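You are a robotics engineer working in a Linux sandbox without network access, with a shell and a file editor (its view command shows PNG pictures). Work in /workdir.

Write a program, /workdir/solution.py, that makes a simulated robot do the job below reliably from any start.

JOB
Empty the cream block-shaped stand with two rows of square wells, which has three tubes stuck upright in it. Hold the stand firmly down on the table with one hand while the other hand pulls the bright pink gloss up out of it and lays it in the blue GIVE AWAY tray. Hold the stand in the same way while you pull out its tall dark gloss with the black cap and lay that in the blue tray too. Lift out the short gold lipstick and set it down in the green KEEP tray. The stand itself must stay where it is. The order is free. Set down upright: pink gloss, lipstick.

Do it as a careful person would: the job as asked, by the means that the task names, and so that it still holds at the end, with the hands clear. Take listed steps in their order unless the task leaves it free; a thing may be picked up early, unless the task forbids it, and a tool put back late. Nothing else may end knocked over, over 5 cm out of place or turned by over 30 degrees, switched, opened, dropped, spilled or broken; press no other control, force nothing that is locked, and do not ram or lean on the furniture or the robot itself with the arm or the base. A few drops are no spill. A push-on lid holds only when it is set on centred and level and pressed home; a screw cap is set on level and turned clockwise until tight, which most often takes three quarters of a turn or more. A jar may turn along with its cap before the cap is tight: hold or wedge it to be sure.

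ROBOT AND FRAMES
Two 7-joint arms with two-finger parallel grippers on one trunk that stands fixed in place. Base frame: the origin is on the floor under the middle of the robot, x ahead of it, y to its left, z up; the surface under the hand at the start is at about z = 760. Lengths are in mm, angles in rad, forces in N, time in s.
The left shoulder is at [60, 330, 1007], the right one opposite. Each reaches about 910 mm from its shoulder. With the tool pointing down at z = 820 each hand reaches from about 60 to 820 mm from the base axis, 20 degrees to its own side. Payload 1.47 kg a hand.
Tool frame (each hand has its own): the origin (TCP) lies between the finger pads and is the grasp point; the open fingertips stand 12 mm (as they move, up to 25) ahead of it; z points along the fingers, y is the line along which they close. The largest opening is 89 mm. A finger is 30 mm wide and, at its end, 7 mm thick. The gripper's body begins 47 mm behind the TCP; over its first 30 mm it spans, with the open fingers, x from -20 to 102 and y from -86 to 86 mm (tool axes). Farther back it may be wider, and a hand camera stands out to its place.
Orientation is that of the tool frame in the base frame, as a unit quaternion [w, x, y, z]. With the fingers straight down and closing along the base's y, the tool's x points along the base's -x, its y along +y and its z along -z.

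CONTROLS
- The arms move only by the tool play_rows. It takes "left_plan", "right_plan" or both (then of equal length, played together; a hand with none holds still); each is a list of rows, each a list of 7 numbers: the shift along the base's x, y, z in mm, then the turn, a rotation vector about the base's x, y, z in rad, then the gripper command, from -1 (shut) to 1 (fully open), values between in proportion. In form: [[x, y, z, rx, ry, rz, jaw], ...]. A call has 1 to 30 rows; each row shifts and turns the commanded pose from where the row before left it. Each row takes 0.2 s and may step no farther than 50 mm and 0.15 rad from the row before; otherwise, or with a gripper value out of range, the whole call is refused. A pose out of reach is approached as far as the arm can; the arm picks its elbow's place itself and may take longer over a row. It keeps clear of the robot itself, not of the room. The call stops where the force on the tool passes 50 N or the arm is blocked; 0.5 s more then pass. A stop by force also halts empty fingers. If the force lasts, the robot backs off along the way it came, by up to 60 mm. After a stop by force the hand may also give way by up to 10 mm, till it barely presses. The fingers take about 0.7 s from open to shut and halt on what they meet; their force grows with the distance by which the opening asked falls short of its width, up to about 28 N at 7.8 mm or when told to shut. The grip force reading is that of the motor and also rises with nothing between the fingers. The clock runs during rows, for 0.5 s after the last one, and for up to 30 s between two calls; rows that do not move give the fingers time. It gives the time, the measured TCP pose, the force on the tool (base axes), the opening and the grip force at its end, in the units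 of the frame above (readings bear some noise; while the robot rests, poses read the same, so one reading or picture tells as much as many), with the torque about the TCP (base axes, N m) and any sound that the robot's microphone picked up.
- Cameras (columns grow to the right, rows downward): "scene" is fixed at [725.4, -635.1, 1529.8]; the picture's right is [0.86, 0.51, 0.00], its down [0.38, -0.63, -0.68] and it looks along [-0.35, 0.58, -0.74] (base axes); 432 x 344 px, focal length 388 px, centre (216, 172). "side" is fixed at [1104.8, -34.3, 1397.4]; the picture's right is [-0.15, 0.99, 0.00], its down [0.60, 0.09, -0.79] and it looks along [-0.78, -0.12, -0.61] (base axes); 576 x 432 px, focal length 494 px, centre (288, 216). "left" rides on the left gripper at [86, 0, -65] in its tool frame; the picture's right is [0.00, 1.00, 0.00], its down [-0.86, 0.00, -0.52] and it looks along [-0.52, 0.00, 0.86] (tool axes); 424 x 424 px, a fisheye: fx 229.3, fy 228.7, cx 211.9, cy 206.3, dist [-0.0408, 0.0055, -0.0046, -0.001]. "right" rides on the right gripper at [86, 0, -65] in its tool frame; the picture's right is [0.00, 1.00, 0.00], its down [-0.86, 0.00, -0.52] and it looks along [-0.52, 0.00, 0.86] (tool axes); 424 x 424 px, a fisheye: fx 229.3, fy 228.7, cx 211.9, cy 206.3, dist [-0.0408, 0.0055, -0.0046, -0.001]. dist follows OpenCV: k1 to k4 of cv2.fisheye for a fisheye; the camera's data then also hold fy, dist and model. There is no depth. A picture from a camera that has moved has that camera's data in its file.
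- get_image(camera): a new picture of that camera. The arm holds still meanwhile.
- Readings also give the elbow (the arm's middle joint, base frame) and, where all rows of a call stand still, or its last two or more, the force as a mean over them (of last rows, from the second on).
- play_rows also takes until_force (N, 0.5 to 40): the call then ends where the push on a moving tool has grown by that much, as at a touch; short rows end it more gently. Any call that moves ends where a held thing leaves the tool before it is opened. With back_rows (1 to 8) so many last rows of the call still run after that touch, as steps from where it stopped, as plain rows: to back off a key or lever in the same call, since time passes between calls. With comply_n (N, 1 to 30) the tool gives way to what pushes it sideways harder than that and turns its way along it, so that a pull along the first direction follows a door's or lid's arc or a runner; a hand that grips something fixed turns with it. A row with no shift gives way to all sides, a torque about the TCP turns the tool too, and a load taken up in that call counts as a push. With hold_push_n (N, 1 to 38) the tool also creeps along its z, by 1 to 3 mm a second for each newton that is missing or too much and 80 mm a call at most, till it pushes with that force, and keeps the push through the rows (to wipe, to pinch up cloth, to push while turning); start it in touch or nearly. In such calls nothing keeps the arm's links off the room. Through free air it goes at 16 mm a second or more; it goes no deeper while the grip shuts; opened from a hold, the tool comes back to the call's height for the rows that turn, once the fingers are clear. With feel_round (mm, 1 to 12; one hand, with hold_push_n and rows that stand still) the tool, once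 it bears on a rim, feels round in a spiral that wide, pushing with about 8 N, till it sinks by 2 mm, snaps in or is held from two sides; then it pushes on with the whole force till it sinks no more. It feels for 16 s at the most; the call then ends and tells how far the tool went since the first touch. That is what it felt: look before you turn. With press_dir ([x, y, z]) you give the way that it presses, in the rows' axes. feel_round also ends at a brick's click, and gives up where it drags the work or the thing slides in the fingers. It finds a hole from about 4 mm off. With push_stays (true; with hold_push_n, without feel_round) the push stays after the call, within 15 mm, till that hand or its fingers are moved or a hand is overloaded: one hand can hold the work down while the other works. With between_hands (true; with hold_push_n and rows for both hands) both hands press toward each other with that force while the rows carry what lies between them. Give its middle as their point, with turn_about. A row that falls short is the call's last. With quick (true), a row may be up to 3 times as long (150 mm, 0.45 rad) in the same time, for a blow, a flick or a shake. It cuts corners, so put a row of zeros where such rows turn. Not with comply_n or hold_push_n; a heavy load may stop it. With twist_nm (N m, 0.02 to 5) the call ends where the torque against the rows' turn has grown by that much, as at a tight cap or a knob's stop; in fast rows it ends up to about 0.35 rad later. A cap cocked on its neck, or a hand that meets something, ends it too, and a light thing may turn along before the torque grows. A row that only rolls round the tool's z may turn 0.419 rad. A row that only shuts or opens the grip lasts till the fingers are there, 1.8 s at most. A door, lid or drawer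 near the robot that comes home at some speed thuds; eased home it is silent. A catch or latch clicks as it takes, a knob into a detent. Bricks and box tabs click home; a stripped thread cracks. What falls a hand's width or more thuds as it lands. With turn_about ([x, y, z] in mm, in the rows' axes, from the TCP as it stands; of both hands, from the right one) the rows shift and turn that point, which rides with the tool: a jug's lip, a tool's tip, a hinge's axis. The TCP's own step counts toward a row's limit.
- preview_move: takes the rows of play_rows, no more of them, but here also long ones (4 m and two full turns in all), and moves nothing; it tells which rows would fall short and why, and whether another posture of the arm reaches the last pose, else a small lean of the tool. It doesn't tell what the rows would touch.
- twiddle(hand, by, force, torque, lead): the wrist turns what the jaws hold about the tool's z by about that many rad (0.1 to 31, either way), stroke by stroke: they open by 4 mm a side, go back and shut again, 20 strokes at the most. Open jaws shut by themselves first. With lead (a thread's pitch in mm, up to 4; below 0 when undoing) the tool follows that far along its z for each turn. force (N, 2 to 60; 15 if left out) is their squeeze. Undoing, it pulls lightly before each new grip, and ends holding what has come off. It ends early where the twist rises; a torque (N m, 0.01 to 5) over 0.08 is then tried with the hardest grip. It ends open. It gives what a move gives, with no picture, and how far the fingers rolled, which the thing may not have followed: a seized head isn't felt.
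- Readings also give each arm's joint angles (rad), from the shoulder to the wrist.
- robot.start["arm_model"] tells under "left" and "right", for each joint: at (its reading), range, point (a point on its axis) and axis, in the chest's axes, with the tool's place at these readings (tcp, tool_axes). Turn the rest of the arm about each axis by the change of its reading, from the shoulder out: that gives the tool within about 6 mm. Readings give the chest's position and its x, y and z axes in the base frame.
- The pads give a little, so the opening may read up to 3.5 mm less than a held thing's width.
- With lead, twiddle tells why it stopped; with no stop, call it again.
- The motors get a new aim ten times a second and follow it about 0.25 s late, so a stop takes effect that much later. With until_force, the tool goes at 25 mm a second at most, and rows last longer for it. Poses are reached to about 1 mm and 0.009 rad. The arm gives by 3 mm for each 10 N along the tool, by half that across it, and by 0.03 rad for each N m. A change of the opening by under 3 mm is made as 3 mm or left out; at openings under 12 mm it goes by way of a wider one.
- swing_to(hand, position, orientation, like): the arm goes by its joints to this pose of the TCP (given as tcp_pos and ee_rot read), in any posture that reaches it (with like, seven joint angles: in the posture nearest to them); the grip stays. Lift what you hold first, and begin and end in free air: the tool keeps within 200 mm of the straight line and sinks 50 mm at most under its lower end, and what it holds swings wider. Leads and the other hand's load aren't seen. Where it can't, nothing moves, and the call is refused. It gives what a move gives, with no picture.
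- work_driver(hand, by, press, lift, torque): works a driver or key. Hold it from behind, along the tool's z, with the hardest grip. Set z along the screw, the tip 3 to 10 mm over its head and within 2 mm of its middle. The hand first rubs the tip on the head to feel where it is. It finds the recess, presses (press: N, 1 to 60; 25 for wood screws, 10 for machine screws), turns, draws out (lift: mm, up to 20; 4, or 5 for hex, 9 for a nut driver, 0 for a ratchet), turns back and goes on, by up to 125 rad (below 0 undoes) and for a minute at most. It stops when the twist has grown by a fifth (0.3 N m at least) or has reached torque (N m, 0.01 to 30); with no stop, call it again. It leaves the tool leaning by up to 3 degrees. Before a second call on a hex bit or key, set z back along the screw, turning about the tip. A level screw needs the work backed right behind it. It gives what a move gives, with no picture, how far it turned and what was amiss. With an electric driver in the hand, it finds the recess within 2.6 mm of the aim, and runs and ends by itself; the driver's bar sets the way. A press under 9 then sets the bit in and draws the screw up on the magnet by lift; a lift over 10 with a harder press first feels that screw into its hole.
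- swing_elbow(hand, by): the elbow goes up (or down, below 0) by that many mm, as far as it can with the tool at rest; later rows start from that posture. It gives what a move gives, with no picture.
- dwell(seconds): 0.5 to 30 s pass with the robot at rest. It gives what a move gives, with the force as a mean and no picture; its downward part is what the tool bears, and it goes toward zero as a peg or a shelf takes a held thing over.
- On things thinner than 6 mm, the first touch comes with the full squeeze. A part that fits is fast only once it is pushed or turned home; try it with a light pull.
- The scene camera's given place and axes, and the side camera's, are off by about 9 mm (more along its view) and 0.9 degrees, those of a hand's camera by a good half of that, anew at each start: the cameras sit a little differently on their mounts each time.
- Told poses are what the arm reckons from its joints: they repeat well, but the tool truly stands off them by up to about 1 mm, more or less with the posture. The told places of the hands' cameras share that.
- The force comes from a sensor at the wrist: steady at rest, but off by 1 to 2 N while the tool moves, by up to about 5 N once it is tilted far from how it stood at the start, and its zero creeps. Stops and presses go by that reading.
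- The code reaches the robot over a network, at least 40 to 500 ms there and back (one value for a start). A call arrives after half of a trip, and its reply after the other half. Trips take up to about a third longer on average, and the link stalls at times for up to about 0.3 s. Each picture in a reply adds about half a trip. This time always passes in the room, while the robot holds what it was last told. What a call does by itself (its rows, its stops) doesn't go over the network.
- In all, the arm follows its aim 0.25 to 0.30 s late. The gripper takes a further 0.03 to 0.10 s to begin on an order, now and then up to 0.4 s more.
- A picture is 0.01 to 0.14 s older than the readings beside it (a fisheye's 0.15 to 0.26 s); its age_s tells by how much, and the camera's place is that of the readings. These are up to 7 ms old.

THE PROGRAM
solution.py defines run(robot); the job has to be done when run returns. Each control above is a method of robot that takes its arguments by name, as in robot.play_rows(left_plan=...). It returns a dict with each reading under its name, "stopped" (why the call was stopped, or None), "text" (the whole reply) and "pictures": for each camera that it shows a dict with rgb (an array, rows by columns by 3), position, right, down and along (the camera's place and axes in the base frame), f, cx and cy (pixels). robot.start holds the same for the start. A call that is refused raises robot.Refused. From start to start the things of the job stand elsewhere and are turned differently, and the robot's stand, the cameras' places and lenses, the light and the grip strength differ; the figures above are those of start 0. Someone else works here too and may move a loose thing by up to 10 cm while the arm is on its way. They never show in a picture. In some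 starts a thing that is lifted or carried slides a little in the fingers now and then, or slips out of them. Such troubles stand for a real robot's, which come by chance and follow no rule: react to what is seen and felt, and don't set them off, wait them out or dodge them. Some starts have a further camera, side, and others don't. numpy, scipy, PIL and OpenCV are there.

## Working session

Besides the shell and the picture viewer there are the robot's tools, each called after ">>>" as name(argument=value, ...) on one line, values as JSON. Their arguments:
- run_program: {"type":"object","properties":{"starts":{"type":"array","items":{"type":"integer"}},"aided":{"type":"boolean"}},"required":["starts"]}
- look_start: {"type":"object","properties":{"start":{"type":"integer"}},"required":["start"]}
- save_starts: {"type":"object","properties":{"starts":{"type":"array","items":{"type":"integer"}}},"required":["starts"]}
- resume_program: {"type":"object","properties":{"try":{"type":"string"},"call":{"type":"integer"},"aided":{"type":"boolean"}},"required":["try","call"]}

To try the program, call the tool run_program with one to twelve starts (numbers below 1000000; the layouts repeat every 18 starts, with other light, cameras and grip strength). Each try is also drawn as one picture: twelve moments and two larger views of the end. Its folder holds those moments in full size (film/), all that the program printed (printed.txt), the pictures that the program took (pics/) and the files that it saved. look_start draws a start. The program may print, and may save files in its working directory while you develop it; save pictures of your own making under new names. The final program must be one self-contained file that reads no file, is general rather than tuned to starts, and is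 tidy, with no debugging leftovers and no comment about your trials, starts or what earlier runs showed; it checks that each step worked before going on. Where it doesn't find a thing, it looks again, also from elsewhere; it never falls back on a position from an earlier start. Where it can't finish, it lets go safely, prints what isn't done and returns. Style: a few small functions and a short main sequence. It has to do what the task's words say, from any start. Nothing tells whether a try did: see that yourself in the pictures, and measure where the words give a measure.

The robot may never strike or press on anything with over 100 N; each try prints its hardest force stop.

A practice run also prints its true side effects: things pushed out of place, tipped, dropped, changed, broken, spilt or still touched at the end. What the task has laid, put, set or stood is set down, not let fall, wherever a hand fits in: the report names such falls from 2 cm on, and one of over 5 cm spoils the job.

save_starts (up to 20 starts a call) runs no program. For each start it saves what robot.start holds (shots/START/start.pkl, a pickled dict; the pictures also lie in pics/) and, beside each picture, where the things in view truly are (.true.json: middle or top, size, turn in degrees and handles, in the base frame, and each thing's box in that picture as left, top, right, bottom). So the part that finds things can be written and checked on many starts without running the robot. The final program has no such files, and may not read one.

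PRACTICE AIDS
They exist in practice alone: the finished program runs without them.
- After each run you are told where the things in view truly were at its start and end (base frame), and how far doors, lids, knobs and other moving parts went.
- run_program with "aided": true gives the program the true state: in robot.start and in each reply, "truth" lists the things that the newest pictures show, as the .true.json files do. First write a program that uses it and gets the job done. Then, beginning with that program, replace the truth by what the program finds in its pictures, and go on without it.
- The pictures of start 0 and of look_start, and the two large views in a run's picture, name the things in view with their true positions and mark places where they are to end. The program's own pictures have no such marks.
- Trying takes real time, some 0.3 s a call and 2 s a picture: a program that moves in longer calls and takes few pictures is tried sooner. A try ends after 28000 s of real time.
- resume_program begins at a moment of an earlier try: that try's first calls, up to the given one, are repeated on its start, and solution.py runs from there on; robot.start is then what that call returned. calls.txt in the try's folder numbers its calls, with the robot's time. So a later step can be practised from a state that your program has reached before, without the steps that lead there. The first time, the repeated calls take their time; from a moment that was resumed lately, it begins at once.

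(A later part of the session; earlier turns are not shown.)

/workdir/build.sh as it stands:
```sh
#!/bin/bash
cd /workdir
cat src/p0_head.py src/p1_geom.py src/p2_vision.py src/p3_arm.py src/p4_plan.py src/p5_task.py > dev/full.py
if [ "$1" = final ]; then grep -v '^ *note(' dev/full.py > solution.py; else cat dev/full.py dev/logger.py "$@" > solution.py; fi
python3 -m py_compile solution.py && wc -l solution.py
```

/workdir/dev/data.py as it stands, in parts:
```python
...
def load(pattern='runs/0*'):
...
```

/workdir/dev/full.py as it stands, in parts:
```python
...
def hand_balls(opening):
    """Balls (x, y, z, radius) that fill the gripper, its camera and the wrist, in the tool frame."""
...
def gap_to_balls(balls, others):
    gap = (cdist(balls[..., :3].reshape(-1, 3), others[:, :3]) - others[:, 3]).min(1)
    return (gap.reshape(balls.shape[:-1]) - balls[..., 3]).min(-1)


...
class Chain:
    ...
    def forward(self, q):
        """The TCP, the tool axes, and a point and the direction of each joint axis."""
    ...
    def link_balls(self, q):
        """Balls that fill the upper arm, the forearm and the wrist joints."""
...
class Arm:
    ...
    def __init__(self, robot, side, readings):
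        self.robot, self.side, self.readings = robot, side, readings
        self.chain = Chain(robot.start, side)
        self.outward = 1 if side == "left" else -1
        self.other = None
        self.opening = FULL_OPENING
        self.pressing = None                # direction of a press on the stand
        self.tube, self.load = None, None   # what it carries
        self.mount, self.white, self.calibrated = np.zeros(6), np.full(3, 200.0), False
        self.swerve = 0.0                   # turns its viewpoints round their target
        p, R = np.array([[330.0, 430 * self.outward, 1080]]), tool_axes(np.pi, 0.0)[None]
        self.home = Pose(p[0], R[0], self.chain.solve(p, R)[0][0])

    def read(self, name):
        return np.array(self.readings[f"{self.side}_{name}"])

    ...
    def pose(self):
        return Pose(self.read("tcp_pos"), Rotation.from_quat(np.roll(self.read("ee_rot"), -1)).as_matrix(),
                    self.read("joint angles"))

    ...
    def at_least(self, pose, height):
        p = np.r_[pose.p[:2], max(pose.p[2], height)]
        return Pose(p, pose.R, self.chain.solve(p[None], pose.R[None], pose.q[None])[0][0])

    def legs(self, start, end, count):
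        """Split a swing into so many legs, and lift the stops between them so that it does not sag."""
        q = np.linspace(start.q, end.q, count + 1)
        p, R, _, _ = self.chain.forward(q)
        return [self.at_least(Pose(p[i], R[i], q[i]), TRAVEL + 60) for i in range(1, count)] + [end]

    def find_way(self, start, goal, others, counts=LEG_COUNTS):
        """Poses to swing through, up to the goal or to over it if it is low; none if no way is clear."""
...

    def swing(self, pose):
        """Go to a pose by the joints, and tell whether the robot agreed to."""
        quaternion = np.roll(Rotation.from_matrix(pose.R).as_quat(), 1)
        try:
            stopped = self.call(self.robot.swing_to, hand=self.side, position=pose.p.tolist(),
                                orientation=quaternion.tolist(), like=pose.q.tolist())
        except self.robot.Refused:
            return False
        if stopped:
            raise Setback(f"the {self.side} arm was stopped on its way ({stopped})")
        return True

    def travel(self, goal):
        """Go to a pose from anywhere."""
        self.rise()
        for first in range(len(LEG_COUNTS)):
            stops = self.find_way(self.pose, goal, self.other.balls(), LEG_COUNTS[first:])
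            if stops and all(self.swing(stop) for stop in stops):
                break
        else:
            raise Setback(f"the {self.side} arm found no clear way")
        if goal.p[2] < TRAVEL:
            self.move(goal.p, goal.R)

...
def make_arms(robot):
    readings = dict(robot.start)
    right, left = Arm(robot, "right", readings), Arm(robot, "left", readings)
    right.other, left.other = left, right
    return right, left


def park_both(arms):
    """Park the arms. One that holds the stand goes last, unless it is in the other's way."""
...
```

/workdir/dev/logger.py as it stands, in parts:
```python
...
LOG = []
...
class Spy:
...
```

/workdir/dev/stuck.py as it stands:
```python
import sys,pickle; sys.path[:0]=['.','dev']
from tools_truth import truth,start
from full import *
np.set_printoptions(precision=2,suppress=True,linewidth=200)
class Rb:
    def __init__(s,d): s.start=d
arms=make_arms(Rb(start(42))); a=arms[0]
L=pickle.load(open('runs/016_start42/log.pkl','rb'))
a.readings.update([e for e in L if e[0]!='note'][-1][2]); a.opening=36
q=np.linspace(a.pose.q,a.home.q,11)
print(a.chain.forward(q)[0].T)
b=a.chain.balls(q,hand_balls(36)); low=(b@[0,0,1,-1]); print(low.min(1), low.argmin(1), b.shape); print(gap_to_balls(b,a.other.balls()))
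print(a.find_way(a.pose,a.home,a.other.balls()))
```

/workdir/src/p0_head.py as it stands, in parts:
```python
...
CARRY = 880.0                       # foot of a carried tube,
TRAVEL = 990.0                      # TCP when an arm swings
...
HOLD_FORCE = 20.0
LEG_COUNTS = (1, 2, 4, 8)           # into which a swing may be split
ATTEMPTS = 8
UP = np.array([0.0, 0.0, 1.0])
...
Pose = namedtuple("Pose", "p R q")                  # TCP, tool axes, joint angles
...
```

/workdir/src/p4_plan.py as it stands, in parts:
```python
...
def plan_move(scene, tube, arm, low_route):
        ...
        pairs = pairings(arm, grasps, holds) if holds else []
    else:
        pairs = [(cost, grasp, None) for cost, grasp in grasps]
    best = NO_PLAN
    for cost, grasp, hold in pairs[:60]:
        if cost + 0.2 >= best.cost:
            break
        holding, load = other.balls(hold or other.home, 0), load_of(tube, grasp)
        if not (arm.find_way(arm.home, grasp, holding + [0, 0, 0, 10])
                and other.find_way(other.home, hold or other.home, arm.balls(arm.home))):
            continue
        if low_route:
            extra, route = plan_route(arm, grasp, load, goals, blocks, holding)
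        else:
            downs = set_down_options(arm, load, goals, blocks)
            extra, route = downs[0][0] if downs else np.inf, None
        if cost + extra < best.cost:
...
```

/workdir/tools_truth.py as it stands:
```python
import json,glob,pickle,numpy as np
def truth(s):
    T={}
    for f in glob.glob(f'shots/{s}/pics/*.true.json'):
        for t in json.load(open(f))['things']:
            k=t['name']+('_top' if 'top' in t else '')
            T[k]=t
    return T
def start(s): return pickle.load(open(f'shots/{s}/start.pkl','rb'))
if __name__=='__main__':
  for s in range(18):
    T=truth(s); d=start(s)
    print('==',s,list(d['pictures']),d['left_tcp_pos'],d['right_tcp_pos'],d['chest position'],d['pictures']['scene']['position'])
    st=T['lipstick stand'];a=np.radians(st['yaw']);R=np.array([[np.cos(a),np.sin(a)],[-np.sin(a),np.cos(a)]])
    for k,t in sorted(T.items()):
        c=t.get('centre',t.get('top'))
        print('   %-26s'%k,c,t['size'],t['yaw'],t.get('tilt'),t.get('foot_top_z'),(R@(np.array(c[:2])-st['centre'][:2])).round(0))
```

>>> run_program(starts=[50,43,47,59,60,68], aided=true)

```text
start 50: the program ran to its end; ended at 470 s after 172 calls; force stops 0; side effects: none; picture: runs/017_start50/film.png
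truly, at the start (base frame, mm): lipstick stand middle [680.0, 107.0, 778.0], turned -60.0 degrees; fuchsia lip gloss middle [728.0, 54.0, 794.0], turned -15.0 degrees; give away tray top [549.0, -149.0, 764.0], turned -68.0 degrees; berry lip gloss middle [657.0, 174.0, 796.0], turned -90.0 degrees; keep tray top [715.0, -120.0, 764.0], turned -90.0 degrees; give away tray middle [549.0, -149.0, 774.0], turned -68.0 degrees; scarlet lipstick cap middle [633.0, 160.0, 817.0], turned -80.0 degrees; berry lip gloss wand middle [657.0, 174.0, 815.0], turned -90.0 degrees; keep tray middle [715.0, -120.0, 774.0], turned -90.0 degrees; nude lip gloss middle [729.0, -265.0, 767.0], turned -174.0 degrees; nude lip gloss wand middle [731.0, -284.0, 767.0], turned -174.0 degrees
truly, at the end (base frame, mm): lipstick stand middle [680.0, 106.0, 778.0], turned -60.0 degrees; fuchsia lip gloss middle [563.0, -189.0, 794.0], turned -14.0 degrees; give away tray top [549.0, -149.0, 764.0], turned -68.0 degrees; berry lip gloss middle [533.0, -110.0, 796.0], turned -149.0 degrees; scarlet lipstick middle [717.0, -119.0, 779.0], turned -80.0 degrees; keep tray top [715.0, -120.0, 764.0], turned -90.0 degrees; fuchsia lip gloss wand middle [563.0, -189.0, 812.0], turned -14.0 degrees
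[43 103s] plan gold lipstick right 0.24 True
[65 156s] plan pink gloss right 0.66 True
[97 265s] plan dark gloss left 0.14 False
Done: the gold lipstick stands in the green tray.
Done: the dark gloss stands in the blue tray.
Done: the pink gloss stands in the blue tray.
cpu 112

start 43: the program ran to its end; ended at 327 s after 130 calls; force stops 0; side effects: none; picture: runs/017_start43/film.png
truly, at the start (base frame, mm): lipstick stand middle [644.0, 176.0, 778.0], turned 115.0 degrees; fuchsia lip gloss middle [601.0, 233.0, 794.0], turned 160.0 degrees; give away tray top [522.0, -215.0, 764.0], turned 79.0 degrees; berry lip gloss middle [661.0, 107.0, 796.0], turned 85.0 degrees; keep tray top [665.0, -70.0, 764.0], turned -90.0 degrees; give away tray middle [522.0, -215.0, 774.0], turned 79.0 degrees; fuchsia lip gloss wand middle [601.0, 233.0, 812.0], turned 160.0 degrees; nude lip gloss middle [679.0, -215.0, 767.0], turned -174.0 degrees; keep tray middle [665.0, -70.0, 774.0], turned -90.0 degrees; nude lip gloss wand middle [681.0, -234.0, 767.0], turned -174.0 degrees; berry lip gloss wand middle [661.0, 107.0, 815.0], turned 85.0 degrees; clear lip gloss middle [754.0, -202.0, 767.0], turned 176.0 degrees; clear lip gloss wand middle [753.0, -221.0, 767.0], turned 176.0 degrees
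truly, at the end (base frame, mm): lipstick stand middle [644.0, 175.0, 778.0], turned 115.0 degrees; fuchsia lip gloss middle [530.0, -171.0, 794.0], turned 130.0 degrees; give away tray top [522.0, -215.0, 764.0], turned 79.0 degrees; berry lip gloss middle [511.0, -254.0, 796.0], turned 86.0 degrees; scarlet lipstick middle [665.0, -66.0, 779.0], turned 65.0 degrees; keep tray top [665.0, -70.0, 764.0], turned -90.0 degrees; fuchsia lip gloss wand middle [530.0, -171.0, 812.0], turned 130.0 degrees; berry lip gloss wand middle [511.0, -254.0, 815.0], turned 86.0 degrees; give away tray middle [522.0, -215.0, 774.0], turned 79.0 degrees; scarlet lipstick cap middle [665.0, -66.0, 817.0], turned 65.0 degrees; nude lip gloss middle [679.0, -215.0, 767.0], turned -174.0 degrees; keep tray middle [665.0, -70.0, 774.0], turned -90.0 degrees; nude lip gloss wand middle [681.0, -234.0, 767.0], turned -174.0 degrees; clear lip gloss middle [754.0, -202.0, 767.0], turned 176.0 degrees; clear lip gloss wand middle [753.0, -221.0, 767.0], turned 176.0 degrees; coral lip gloss wand middle [769.0, -214.0, 767.0], turned -4.0 degrees
[45 92s] plan gold lipstick left 1.11 True
[67 168s] plan dark gloss right 0.56 True
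[100 244s] plan pink gloss right 1.59 True
Setback: the right arm found no clear way. Looking again.
Setback: the right arm found no clear way. Looking again.
Setback: the right arm found no clear way. Looking again.
Setback: the right arm found no clear way. Looking again.
Setback: the right arm found no clear way. Looking again.
Setback: the right arm found no clear way. Looking again.
Setback: the right arm found no clear way. Looking again.
Setback: the right arm found no clear way. Looking again.
Done: the gold lipstick stands in the green tray.
Done: the dark gloss stands in the blue tray.
Done: the pink gloss stands in the blue tray.
cpu 85

start 47: the program ran to its end; ended at 412 s after 173 calls; force stops 0; side effects: none; picture: runs/017_start47/film.png
truly, at the start (base frame, mm): lipstick stand middle [531.0, 309.0, 778.0], turned 31.0 degrees; fuchsia lip gloss middle [584.0, 357.0, 794.0], turned 76.0 degrees; give away tray top [424.0, -236.0, 764.0], turned 44.0 degrees; berry lip gloss middle [464.0, 285.0, 796.0], turned 1.0 degrees; keep tray top [598.0, -5.0, 764.0], turned -139.0 degrees; berry lip gloss wand middle [464.0, 285.0, 815.0], turned 1.0 degrees; scarlet lipstick cap middle [478.0, 261.0, 817.0], turned 11.0 degrees; give away tray middle [424.0, -236.0, 774.0], turned 44.0 degrees; fuchsia lip gloss wand middle [584.0, 357.0, 812.0], turned 76.0 degrees; keep tray middle [598.0, -5.0, 774.0], turned -139.0 degrees; nude lip gloss middle [679.0, -165.0, 767.0], turned -174.0 degrees
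truly, at the end (base frame, mm): lipstick stand middle [532.0, 309.0, 778.0], turned 31.0 degrees; fuchsia lip gloss middle [395.0, -266.0, 794.0], turned 106.0 degrees; give away tray top [424.0, -236.0, 764.0], turned 44.0 degrees; berry lip gloss middle [452.0, -206.0, 796.0], turned -30.0 degrees; scarlet lipstick middle [600.0, -1.0, 779.0], turned 11.0 degrees; keep tray top [598.0, -5.0, 764.0], turned -139.0 degrees; fuchsia lip gloss wand middle [395.0, -266.0, 812.0], turned 106.0 degrees; berry lip gloss wand middle [452.0, -206.0, 815.0], turned -30.0 degrees; give away tray middle [424.0, -236.0, 774.0], turned 44.0 degrees; glass of water middle [650.0, -550.0, 806.0], turned -90.0 degrees
[45 93s] plan gold lipstick right 0.53 True
[67 141s] plan dark gloss right 0.82 True
[99 242s] plan pink gloss right 2.02 True
Done: the gold lipstick stands in the green tray.
Done: the dark gloss stands in the blue tray.
Done: the pink gloss stands in the blue tray.
cpu 106

start 59: the program ran to its end; ended at 495 s after 224 calls; force stops 0; side effects: none; picture: runs/017_start59/film.png
truly, at the start (base frame, mm): lipstick stand middle [655.0, 122.0, 778.0], turned 120.0 degrees; fuchsia lip gloss middle [607.0, 175.0, 794.0], turned 165.0 degrees; give away tray top [469.0, -224.0, 764.0], turned -64.0 degrees; berry lip gloss middle [678.0, 54.0, 796.0], turned 90.0 degrees; scarlet lipstick middle [703.0, 69.0, 779.0], turned 100.0 degrees; keep tray top [715.0, -70.0, 764.0], turned -90.0 degrees; fuchsia lip gloss wand middle [607.0, 175.0, 812.0], turned 165.0 degrees; give away tray middle [469.0, -224.0, 774.0], turned -64.0 degrees; berry lip gloss wand middle [678.0, 54.0, 815.0], turned 90.0 degrees; scarlet lipstick cap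 middle [703.0, 69.0, 817.0], turned 100.0 degrees
truly, at the end (base frame, mm): lipstick stand middle [654.0, 120.0, 778.0], turned 120.0 degrees; fuchsia lip gloss middle [447.0, -187.0, 794.0], turned 135.0 degrees; give away tray top [469.0, -224.0, 764.0], turned -64.0 degrees; berry lip gloss middle [485.0, -261.0, 796.0], turned 91.0 degrees; scarlet lipstick middle [714.0, -70.0, 779.0], turned 101.0 degrees; keep tray top [715.0, -70.0, 764.0], turned -90.0 degrees; berry lip gloss wand middle [485.0, -261.0, 815.0], turned 91.0 degrees; fuchsia lip gloss wand middle [447.0, -187.0, 812.0], turned 135.0 degrees; give away tray middle [469.0, -224.0, 774.0], turned -64.0 degrees
[43 88s] plan dark gloss right 1.18 True
[76 188s] plan gold lipstick right 0.13 True
[97 229s] plan pink gloss right 1.53 True
[194 438s] stray pink gloss [ 446.86 -187.27] 0.75 [ 447.28 -186.75  764.  ] [-0. -0.  1.]
[222 486s] stray pink gloss [ 447.28 -186.75] 0.69 [ 447.45 -186.81  764.  ] [-0. -0.  1.]
Done: the gold lipstick stands in the green tray.
Done: the dark gloss stands in the blue tray.
Done: the pink gloss stands in the blue tray.
cpu 109

start 60: the program ran to its end; ended at 410 s after 171 calls; force stops 0; side effects: none; picture: runs/017_start60/film.png
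truly, at the start (base frame, mm): lipstick stand middle [614.0, 147.0, 778.0], turned 154.0 degrees; fuchsia lip gloss middle [545.0, 165.0, 794.0], turned -161.0 degrees; give away tray top [493.0, -278.0, 764.0], turned -3.0 degrees; berry lip gloss middle [671.0, 104.0, 796.0], turned 124.0 degrees; scarlet lipstick middle [683.0, 129.0, 779.0], turned 134.0 degrees; keep tray top [715.0, -20.0, 764.0], turned -90.0 degrees; fuchsia lip gloss wand middle [545.0, 165.0, 812.0], turned -161.0 degrees; give away tray middle [493.0, -278.0, 774.0], turned -3.0 degrees; berry lip gloss wand middle [671.0, 104.0, 815.0], turned 124.0 degrees; scarlet lipstick cap middle [683.0, 129.0, 817.0], turned 134.0 degrees
truly, at the end (base frame, mm): lipstick stand middle [615.0, 147.0, 778.0], turned 154.0 degrees; fuchsia lip gloss middle [451.0, -275.0, 794.0], turned 169.0 degrees; give away tray top [493.0, -278.0, 764.0], turned -3.0 degrees; berry lip gloss middle [533.0, -281.0, 796.0], turned 124.0 degrees; scarlet lipstick middle [716.0, -16.0, 779.0], turned -135.0 degrees; keep tray top [715.0, -20.0, 764.0], turned -90.0 degrees; fuchsia lip gloss wand middle [451.0, -275.0, 812.0], turned 169.0 degrees; berry lip gloss wand middle [533.0, -281.0, 815.0], turned 124.0 degrees; give away tray middle [493.0, -278.0, 774.0], turned -3.0 degrees
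[43 97s] plan pink gloss right 0.35 True
[76 181s] plan gold lipstick left 0.6 True
[98 235s] plan dark gloss right 0.41 True
Done: the gold lipstick stands in the green tray.
Done: the dark gloss stands in the blue tray.
Done: the pink gloss stands in the blue tray.
cpu 59

start 68: the program ran to its end; ended at 429 s after 172 calls; force stops 0; side effects: none; picture: runs/017_start68/film.png
truly, at the start (base frame, mm): lipstick stand middle [680.0, 107.0, 778.0], turned -60.0 degrees; fuchsia lip gloss middle [728.0, 54.0, 794.0], turned -15.0 degrees; give away tray top [549.0, -149.0, 764.0], turned -68.0 degrees; berry lip gloss middle [657.0, 174.0, 796.0], turned -90.0 degrees; keep tray top [715.0, -120.0, 764.0], turned -90.0 degrees; give away tray middle [549.0, -149.0, 774.0], turned -68.0 degrees; scarlet lipstick cap middle [633.0, 160.0, 817.0], turned -80.0 degrees; berry lip gloss wand middle [657.0, 174.0, 815.0], turned -90.0 degrees
truly, at the end (base frame, mm): lipstick stand middle [681.0, 106.0, 778.0], turned -60.0 degrees; fuchsia lip gloss middle [562.0, -187.0, 794.0], turned -15.0 degrees; give away tray top [549.0, -149.0, 764.0], turned -68.0 degrees; berry lip gloss middle [534.0, -108.0, 796.0], turned -149.0 degrees; scarlet lipstick middle [717.0, -118.0, 779.0], turned -80.0 degrees; keep tray top [715.0, -120.0, 764.0], turned -90.0 degrees; fuchsia lip gloss wand middle [562.0, -187.0, 812.0], turned -15.0 degrees
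[43 91s] plan gold lipstick right 0.25 True
[65 139s] plan pink gloss right 0.67 True
[97 243s] plan dark gloss left 0.14 False
Done: the gold lipstick stands in the green tray.
Done: the dark gloss stands in the blue tray.
Done: the pink gloss stands in the blue tray.
cpu 112
```

```bash
cd /workdir; python3 - <<'E'
import pickle,numpy as np
np.set_printoptions(precision=2, suppress=True, linewidth=220)
L=pickle.load(open('runs/017_start43/log.pkl','rb'))
n=0
for e in L:
    if e[0]!='note': n+=1
    if n>=114 and e[0]!='note' and 'left_tcp_pos' in e[2]:
        r=e[2]; print(n,e[0],list(e[1])[0],e[1].get('hand'),r['left_tcp_pos'],r['left_joint angles'],r['right_tcp_pos'],r['right_joint angles'],r['right_elbow'])
E
sed -i 's/start(42)/start(43)/; s/016_start42/017_start43/' dev/stuck.py; python3 dev/stuck.py; ls runs/017_start43/film
```

```text
114 play_rows right_plan None [662.3, 161.8, 814.3] [-0.084, 1.11, 0.176, 0.937, 0.597, 1.569, -0.646] [593.4, 230.4, 842.2] [1.501, 1.148, -0.951, 1.492, -0.534, 0.026, 1.578] [122.0, -53.9, 1100.0]
115 play_rows right_plan None [662.3, 161.8, 814.3] [-0.084, 1.11, 0.176, 0.937, 0.597, 1.569, -0.646] [593.1, 230.3, 842.5] [1.503, 1.147, -0.953, 1.494, -0.534, 0.026, 1.578] [122.0, -53.9, 1100.0]
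116 play_rows right_plan None [662.2, 161.8, 814.3] [-0.084, 1.11, 0.176, 0.937, 0.597, 1.569, -0.646] [592.1, 230.6, 960.0] [1.482, 0.862, -0.867, 1.518, -0.559, 0.175, 1.361] [122.0, -90.1, 1172.2]
117 play_rows right_plan None [662.2, 161.8, 814.3] [-0.084, 1.11, 0.176, 0.937, 0.597, 1.569, -0.646] [592.7, 231.2, 959.1] [1.471, 0.859, -0.85, 1.51, -0.555, 0.185, 1.347] [123.9, -91.0, 1172.0]
118 play_rows right_plan None [662.0, 161.7, 814.3] [-0.084, 1.112, 0.178, 0.935, 0.597, 1.571, -0.646] [519.2, -168.4, 958.8] [2.231, 0.82, -1.862, 2.627, -0.803, -0.066, 1.698] [-24.9, -137.9, 1218.0]
119 dwell seconds None [662.0, 161.7, 814.3] [-0.084, 1.11, 0.178, 0.935, 0.597, 1.571, -0.646] [519.3, -168.3, 958.8] [2.231, 0.82, -1.862, 2.627, -0.803, -0.066, 1.698] [-24.9, -137.9, 1218.0]
121 play_rows right_plan None [661.9, 161.6, 814.3] [-0.084, 1.11, 0.178, 0.937, 0.597, 1.571, -0.646] [521.9, -168.3, 872.3] [1.997, 1.11, -1.543, 2.642, -0.635, -0.312, 1.845] [-1.0, -68.9, 1135.9]
122 play_rows right_plan None [661.8, 161.6, 814.3] [-0.084, 1.11, 0.178, 0.937, 0.597, 1.571, -0.646] [521.8, -168.5, 842.3] [1.955, 1.204, -1.447, 2.635, -0.557, -0.368, 1.881] [5.1, -54.9, 1105.9]
123 play_rows right_plan None [661.8, 161.6, 814.3] [-0.084, 1.11, 0.178, 0.937, 0.597, 1.571, -0.646] [521.5, -168.6, 842.5] [1.957, 1.203, -1.449, 2.637, -0.557, -0.368, 1.881] [5.1, -54.9, 1105.9]
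124 play_rows right_plan None [661.8, 161.5, 814.3] [-0.084, 1.11, 0.178, 0.937, 0.597, 1.571, -0.646] [520.0, -168.6, 917.2] [2.101, 0.956, -1.689, 2.655, -0.667, -0.199, 1.717] [-15.0, -99.8, 1181.1]
125 dwell seconds None [661.8, 161.5, 814.3] [-0.084, 1.11, 0.178, 0.937, 0.597, 1.571, -0.646] [520.0, -168.7, 917.2] [2.101, 0.956, -1.689, 2.655, -0.667, -0.199, 1.717] [-15.0, -99.8, 1181.1]
127 play_rows right_plan None [661.8, 161.5, 814.3] [-0.084, 1.112, 0.178, 0.935, 0.597, 1.571, -0.646] [520.5, -169.2, 990.7] [2.349, 0.737, -1.988, 2.608, -0.785, 0.033, 1.592] [-32.9, -167.1, 1238.0]
128 play_rows left_plan None [667.9, 160.1, 827.1] [-0.073, 1.145, 0.18, 0.834, 0.581, 1.628, -0.59] [520.9, -169.0, 990.5] [2.349, 0.737, -1.988, 2.608, -0.784, 0.035, 1.592] [-32.9, -167.1, 1238.0]
129 play_rows left_plan None [665.2, 160.3, 988.8] [-0.099, 1.147, 0.38, 0.422, 0.471, 1.943, -0.293] [520.9, -168.9, 990.5] [2.349, 0.737, -1.988, 2.608, -0.784, 0.035, 1.592] [-32.9, -167.1, 1238.0]
130 swing_to hand left [329.4, 430.0, 1079.9] [-0.34, -0.649, -0.012, 2.286, -0.005, 1.504, -0.349] [520.8, -168.9, 990.5] [2.349, 0.737, -1.988, 2.608, -0.784, 0.035, 1.592] [-32.9, -167.1, 1238.0]
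[[ 520.54  530.25  516.43  492.31  468.92  451.43  438.28  423.53  401.04  368.64  330.  ]
 [-169.46 -246.56 -306.44 -345.27 -366.98 -379.86 -391.89 -406.76 -422.32 -432.24 -430.  ]
 [ 990.2   921.06  866.7   832.21  820.71  832.71  865.84  915.    972.82 1030.7  1080.  ]]
[937.   890.77 833.02 797.45 786.9  801.23 835.94 886.81 937.   937.   937.  ] [65 29 29 29 29 29 35 35 65 65 65] (11, 76, 4)
[280.96 295.07 330.12 377.21 424.45 463.21 486.26 491.49 479.46 448.68 398.94]
[]
00_0s.png
01_23s.png
02_35s.png
03_54s.png
04_75s.png
05_124s.png
06_139s.png
07_168s.png
08_200s.png
09_234s.png
10_280s.png
11_327s.png
```

View /workdir/runs/017_start43/film.png

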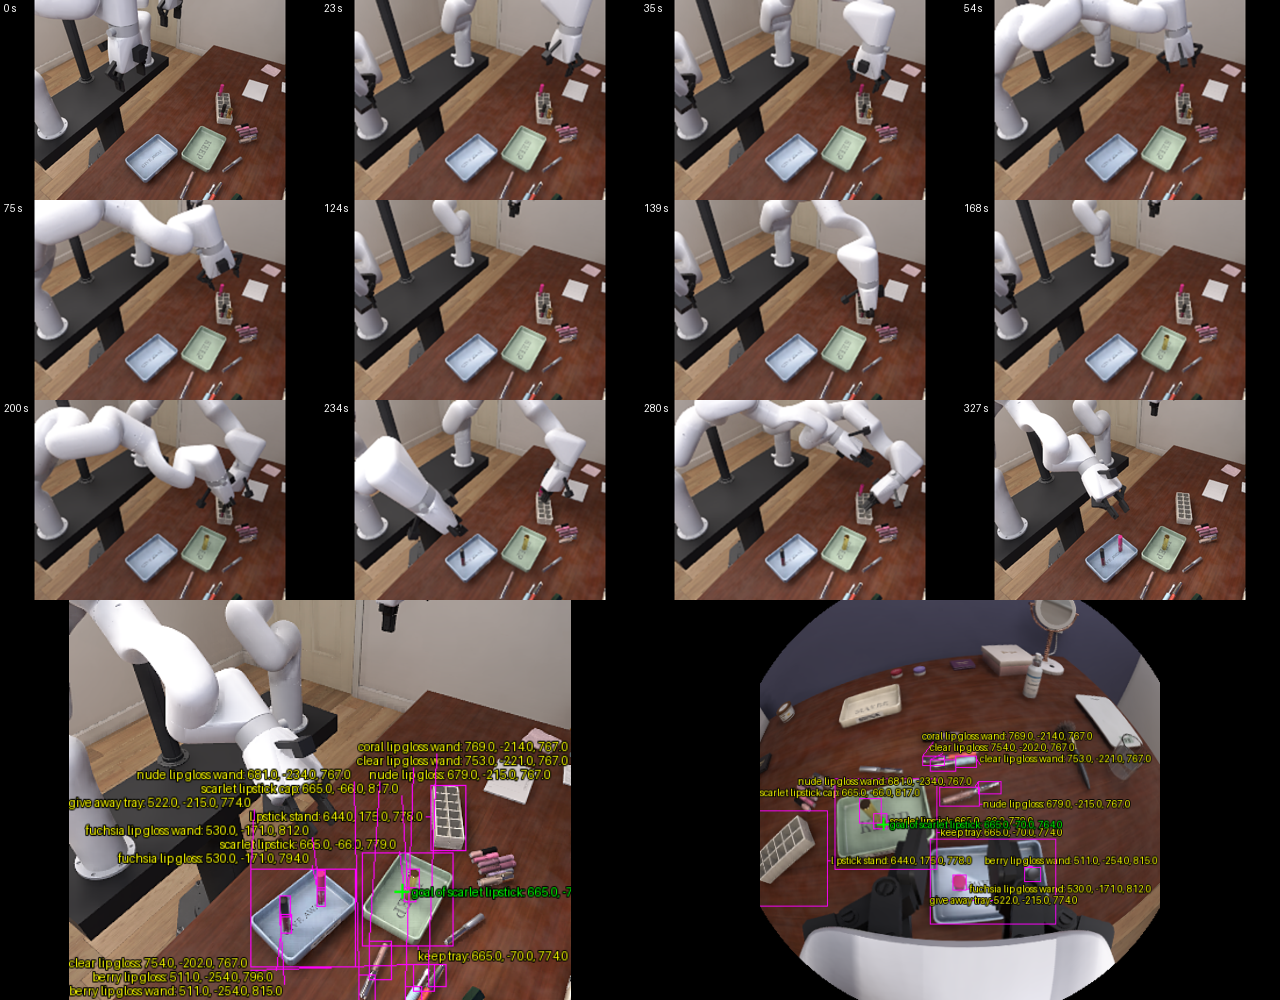

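```bash
cd /workdir; python3 - <<'E'
s=open('src/p3_arm.py').read()
old=s[s.index('    def legs(self'):s.index('    def swing(self')]
new='''    def pose_of(self, q):
        p, R, _, _ = self.chain.forward(q[None])
        return Pose(p[0], R[0], q)

    def is_clear(self, poses, others):
        """Whether swings through the poses stay over the things on the table and off the other arm."""
        q = np.array([pose.q for pose in poses])
        balls = self.chain.balls(np.linspace(q[:-1], q[1:], 15).reshape(-1, 7), hand_balls(self.opening))
        margins = np.c_[gap_to_balls(balls, others) - 5, (balls @ [0, 0, 1, -1]).min(1) - CARRY - 30]
        return np.all(margins > np.minimum(margins[0] - 2, 0))

    def plain_way(self, start, goal, others):
        """Poses to swing through, up to the goal or to over it if it is low; none if no plain way is clear."""
        end = self.at_least(goal, TRAVEL)
        halfway = self.at_least(self.pose_of((start.q + end.q) / 2), TRAVEL + 60)
        ways = [end], [halfway, end], [self.home, end]
        return next((stops for stops in ways if self.is_clear([start, *stops], others)), [])

    def detour(self, start, goal, others):
        """The same by way of a posture drawn at random, as little aside as will do."""
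        end = self.at_least(goal, TRAVEL)
        for spread in np.linspace(0.1, 0.7, 400):
            q = (start.q + end.q) / 2 + self.random.normal(0, spread, 7)
            aside = self.pose_of(q.clip(self.chain.low + 0.15, self.chain.high - 0.15))
            if 250 < aside.p[0] < 700 and self.is_clear([start, aside, end], others):
                return [aside, end]
        return []

'''
s=s.replace(old,new)
s=s.replace('''        for first in range(len(LEG_COUNTS)):
            stops = self.find_way(self.pose, goal, self.other.balls(), LEG_COUNTS[first:])
''','''        for find_way in (self.plain_way, self.detour, self.detour, self.detour):
            stops = find_way(self.pose, goal, self.other.balls())
''')
s=s.replace("        self.swerve = 0.0 ","        self.random = np.random.default_rng(0)\n        self.swerve = 0.0 ")
open('src/p3_arm.py','w').write(s)
s=open('src/p0_head.py').read()
s=s.replace("LEG_COUNTS = (1, 2, 4, 8)           # into which a swing may be split\n","")
open('src/p0_head.py','w').write(s)
E
sed -i 's/\.find_way(/.plain_way(/' src/p4_plan.py src/p5_task.py dev/plantest.py; grep -n "find_way" src/*; ./build.sh
cat > dev/stuck.py <<'E'
import sys,pickle,time,collections; sys.path[:0]=['.','dev']
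from tools_truth import truth,start
from full import *
np.set_printoptions(precision=2,suppress=True,linewidth=200)
class Rb:
    def __init__(s,d): s.start=d
for n,d in ((42,'016'),(43,'017')):
    arms=make_arms(Rb(start(n))); a=arms[0]
    L=pickle.load(open(f'runs/{d}_start{n}/log.pkl','rb'))
    a.readings.update([e for e in L if e[0]!='note'][-1][2]); a.opening=36
    for k in range(4):
        t=time.time(); w=a.detour(a.pose,a.home,a.other.balls()); print(n,w[0].p if w else None,w[0].q if w else None,round(time.time()-t,2))
# random contorted postures
rng=np.random.default_rng(1); C=collections.Counter()
for a in arms:
    q=rng.uniform(np.maximum(a.chain.low,-2.8),np.minimum(a.chain.high,2.8),(200000,7)); p,R,_,_=a.chain.forward(q)
    ok=(abs(p[:,2]-1000)<15)&(p[:,0]>350)&(p[:,0]<750)&(abs(p[:,1])<350)&(R[:,2,2]<-0.3)
    q=q[ok]; q=q[(a.chain.link_balls(q)@[0,0,1,-1]).min(1)>900][:60]
    for x in q:
        s=a.pose_of(x); o=a.other.balls(a.other.home)
        k='plain' if a.plain_way(s,a.home,o) else 'detour' if a.detour(s,a.home,o) else 'detour2' if a.detour(s,a.home,o) or a.detour(s,a.home,o) else 'none'
        C[k]+=1
        if k=='none': print(x,s.p)
print(C)
E
OMP_NUM_THREADS=1 python3 dev/stuck.py
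```

```text
src/p3_arm.py:144:        for find_way in (self.plain_way, self.detour, self.detour, self.detour):
src/p3_arm.py:145:            stops = find_way(self.pose, goal, self.other.balls())
1163 solution.py
42 [ 560.48 -342.99 1046.75] [-1.61 -0.14  1.68  1.85 -0.26  1.23 -0.37] 0.39
42 [ 618.72 -524.6  1303.53] [-2.    0.77  1.9   1.85  0.95  0.52 -1.13] 0.4
42 [ 577.59 -238.59 1136.64] [-1.19  0.94  1.58  1.53  0.17  1.41 -1.57] 0.39
42 [ 557.76 -177.73 1073.21] [-1.13  0.56  1.61  1.71 -0.23  1.29 -0.81] 0.19
43 [ 598.2  -552.12 1050.42] [ 0.99 -0.19 -1.34  2.09 -0.38  0.51  0.31] 0.19
43 [ 631.19 -449.71 1106.5 ] [ 0.88 -0.11 -0.98  1.94 -0.48  0.72  0.54] 0.12
43 [ 566.64 -568.53  990.31] [ 0.81  0.3  -1.15  1.97 -0.47  0.84  0.65] 0.18
43 [ 625.19 -318.73 1000.98] [ 1.43  0.3  -1.37  2.02 -0.21  0.71  0.77] 0.29
[-2.77 -0.48 -2.48  1.87  1.83 -1.47 -2.07] [ 491.83  149.27 1007.32]
Counter({'plain': 98, 'detour': 20, 'detour2': 1, 'none': 1})
```

```bash
cd /workdir; python3 - <<'E'
import sys; sys.path[:0]=['.']
from tools_truth import start
d=start(43)
open('dev/resume43.py','w').write('''

MODEL=%r
SHOW=('plan',)
def run(robot):
    for k,v in MODEL.items(): robot.start.setdefault(k,v)
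    r=Spy(robot); arms=make_arms(r)
    arms[0].opening=36; arms[1].opening=0
    park_both(arms)
    for e in LOG: print(e[0], {k:np.round(v,2) if not isinstance(v,str) else v for k,v in e[1].items() if 'plan' not in k}, e[2].get('right_joint angles'))
''' % {k:d[k] for k in ('arm_model','chest position','chest axes')})
E
./build.sh dev/resume43.py; sed -n '125,132p' runs/017_start43/calls.txt | cut -c1-150
```

```text
1173 solution.py
125 316.9 s dwell
126 317.2 s get_image
127 319.0 s play_rows
128 321.3 s play_rows
129 324.1 s play_rows
130 327.1 s swing_to
```

>>> resume_program(try="017_start43", call=127, aided=true)

```text
start 43: the program ran to its end; ended at 330 s after 4 calls; force stops 0; side effects: none; picture: runs/018_start43/film.png
truly, at the start (base frame, mm): lipstick stand middle [644.0, 176.0, 778.0], turned 115.0 degrees; fuchsia lip gloss middle [601.0, 233.0, 794.0], turned 160.0 degrees; give away tray top [522.0, -215.0, 764.0], turned 79.0 degrees; berry lip gloss middle [661.0, 107.0, 796.0], turned 85.0 degrees; keep tray top [665.0, -70.0, 764.0], turned -90.0 degrees; give away tray middle [522.0, -215.0, 774.0], turned 79.0 degrees; fuchsia lip gloss wand middle [601.0, 233.0, 812.0], turned 160.0 degrees; nude lip gloss middle [679.0, -215.0, 767.0], turned -174.0 degrees; keep tray middle [665.0, -70.0, 774.0], turned -90.0 degrees; nude lip gloss wand middle [681.0, -234.0, 767.0], turned -174.0 degrees; berry lip gloss wand middle [661.0, 107.0, 815.0], turned 85.0 degrees; clear lip gloss middle [754.0, -202.0, 767.0], turned 176.0 degrees; clear lip gloss wand middle [753.0, -221.0, 767.0], turned 176.0 degrees
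truly, at the end (base frame, mm): lipstick stand middle [643.0, 176.0, 778.0], turned 115.0 degrees; fuchsia lip gloss middle [530.0, -171.0, 794.0], turned 130.0 degrees; give away tray top [522.0, -215.0, 764.0], turned 79.0 degrees; berry lip gloss middle [511.0, -254.0, 796.0], turned 86.0 degrees; scarlet lipstick middle [665.0, -66.0, 779.0], turned 65.0 degrees; keep tray top [665.0, -70.0, 764.0], turned -90.0 degrees; berry lip gloss wand middle [511.0, -254.0, 815.0], turned 86.0 degrees; fuchsia lip gloss wand middle [530.0, -171.0, 812.0], turned 130.0 degrees; give away tray middle [522.0, -215.0, 774.0], turned 79.0 degrees
truly, parts that move: spray button slides from 0 (shut) to 6 (open) mm: -0 at the start, -0 to -0 on the way, -0 at the end
play_rows {} [2.349, 0.737, -1.988, 2.608, -0.784, 0.035, 1.592]
swing_to {'hand': 'left', 'position': array([ 330.,  430., 1080.]), 'orientation': array([ 0.,  1., -0.,  0.]), 'like': array([-0.35, -0.65, -0.  ,  2.28, -0.  ,  1.5 , -0.35])} [2.349, 0.737, -1.988, 2.608, -0.784, 0.035, 1.592]
swing_to {'hand': 'right', 'position': array([ 598.08, -551.94, 1050.74]), 'orientation': array([ 0.05,  0.93, -0.2 ,  0.3 ]), 'like': array([ 0.99, -0.19, -1.34,  2.09, -0.38,  0.51,  0.31])} [0.976, -0.185, -1.323, 2.089, -0.372, 0.506, 0.298]
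swing_to {'hand': 'right', 'position': array([ 330., -430., 1080.]), 'orientation': array([ 0.,  1., -0.,  0.]), 'like': array([-0.35, -0.65, -0.  ,  2.28, -0.  ,  1.5 , -0.35])} [-0.333, -0.651, -0.016, 2.288, -0.007, 1.503, -0.347]
```

```bash
cd /workdir; python3 - <<'E'
import json,glob,collections,numpy as np
D=collections.defaultdict(list)
for f in glob.glob('shots/*/pics/*.true.json'):
    j=json.load(open(f)); j=j if isinstance(j,list) else j.get('things',j)
    for t in j:
        if 'centre' in t and 'size' in t: D[t['name']].append((*t['centre'],t['centre'][2]+t['size'][2]/2))
for k,v in D.items():
    v=np.array(v)
    if v[:,3].max()>835: print(k,len(v),v.min(0),v.max(0))
E
```

```text
berry lip gloss wand 232 [ 345. -147.  815.  860.] [678. 285. 815. 860.]
scarlet lipstick cap 220 [ 349. -142.  817.  840.] [703. 261. 817. 840.]
fuchsia lip gloss wand 224 [ 355. -216.  812.  854.] [728. 357. 812. 854.]
glass of water 32 [ 600. -600.  806.  852.] [ 700. -600.  806.  852.]
```

```bash
cd /workdir; ./build.sh
```

```text
1163 solution.py
```

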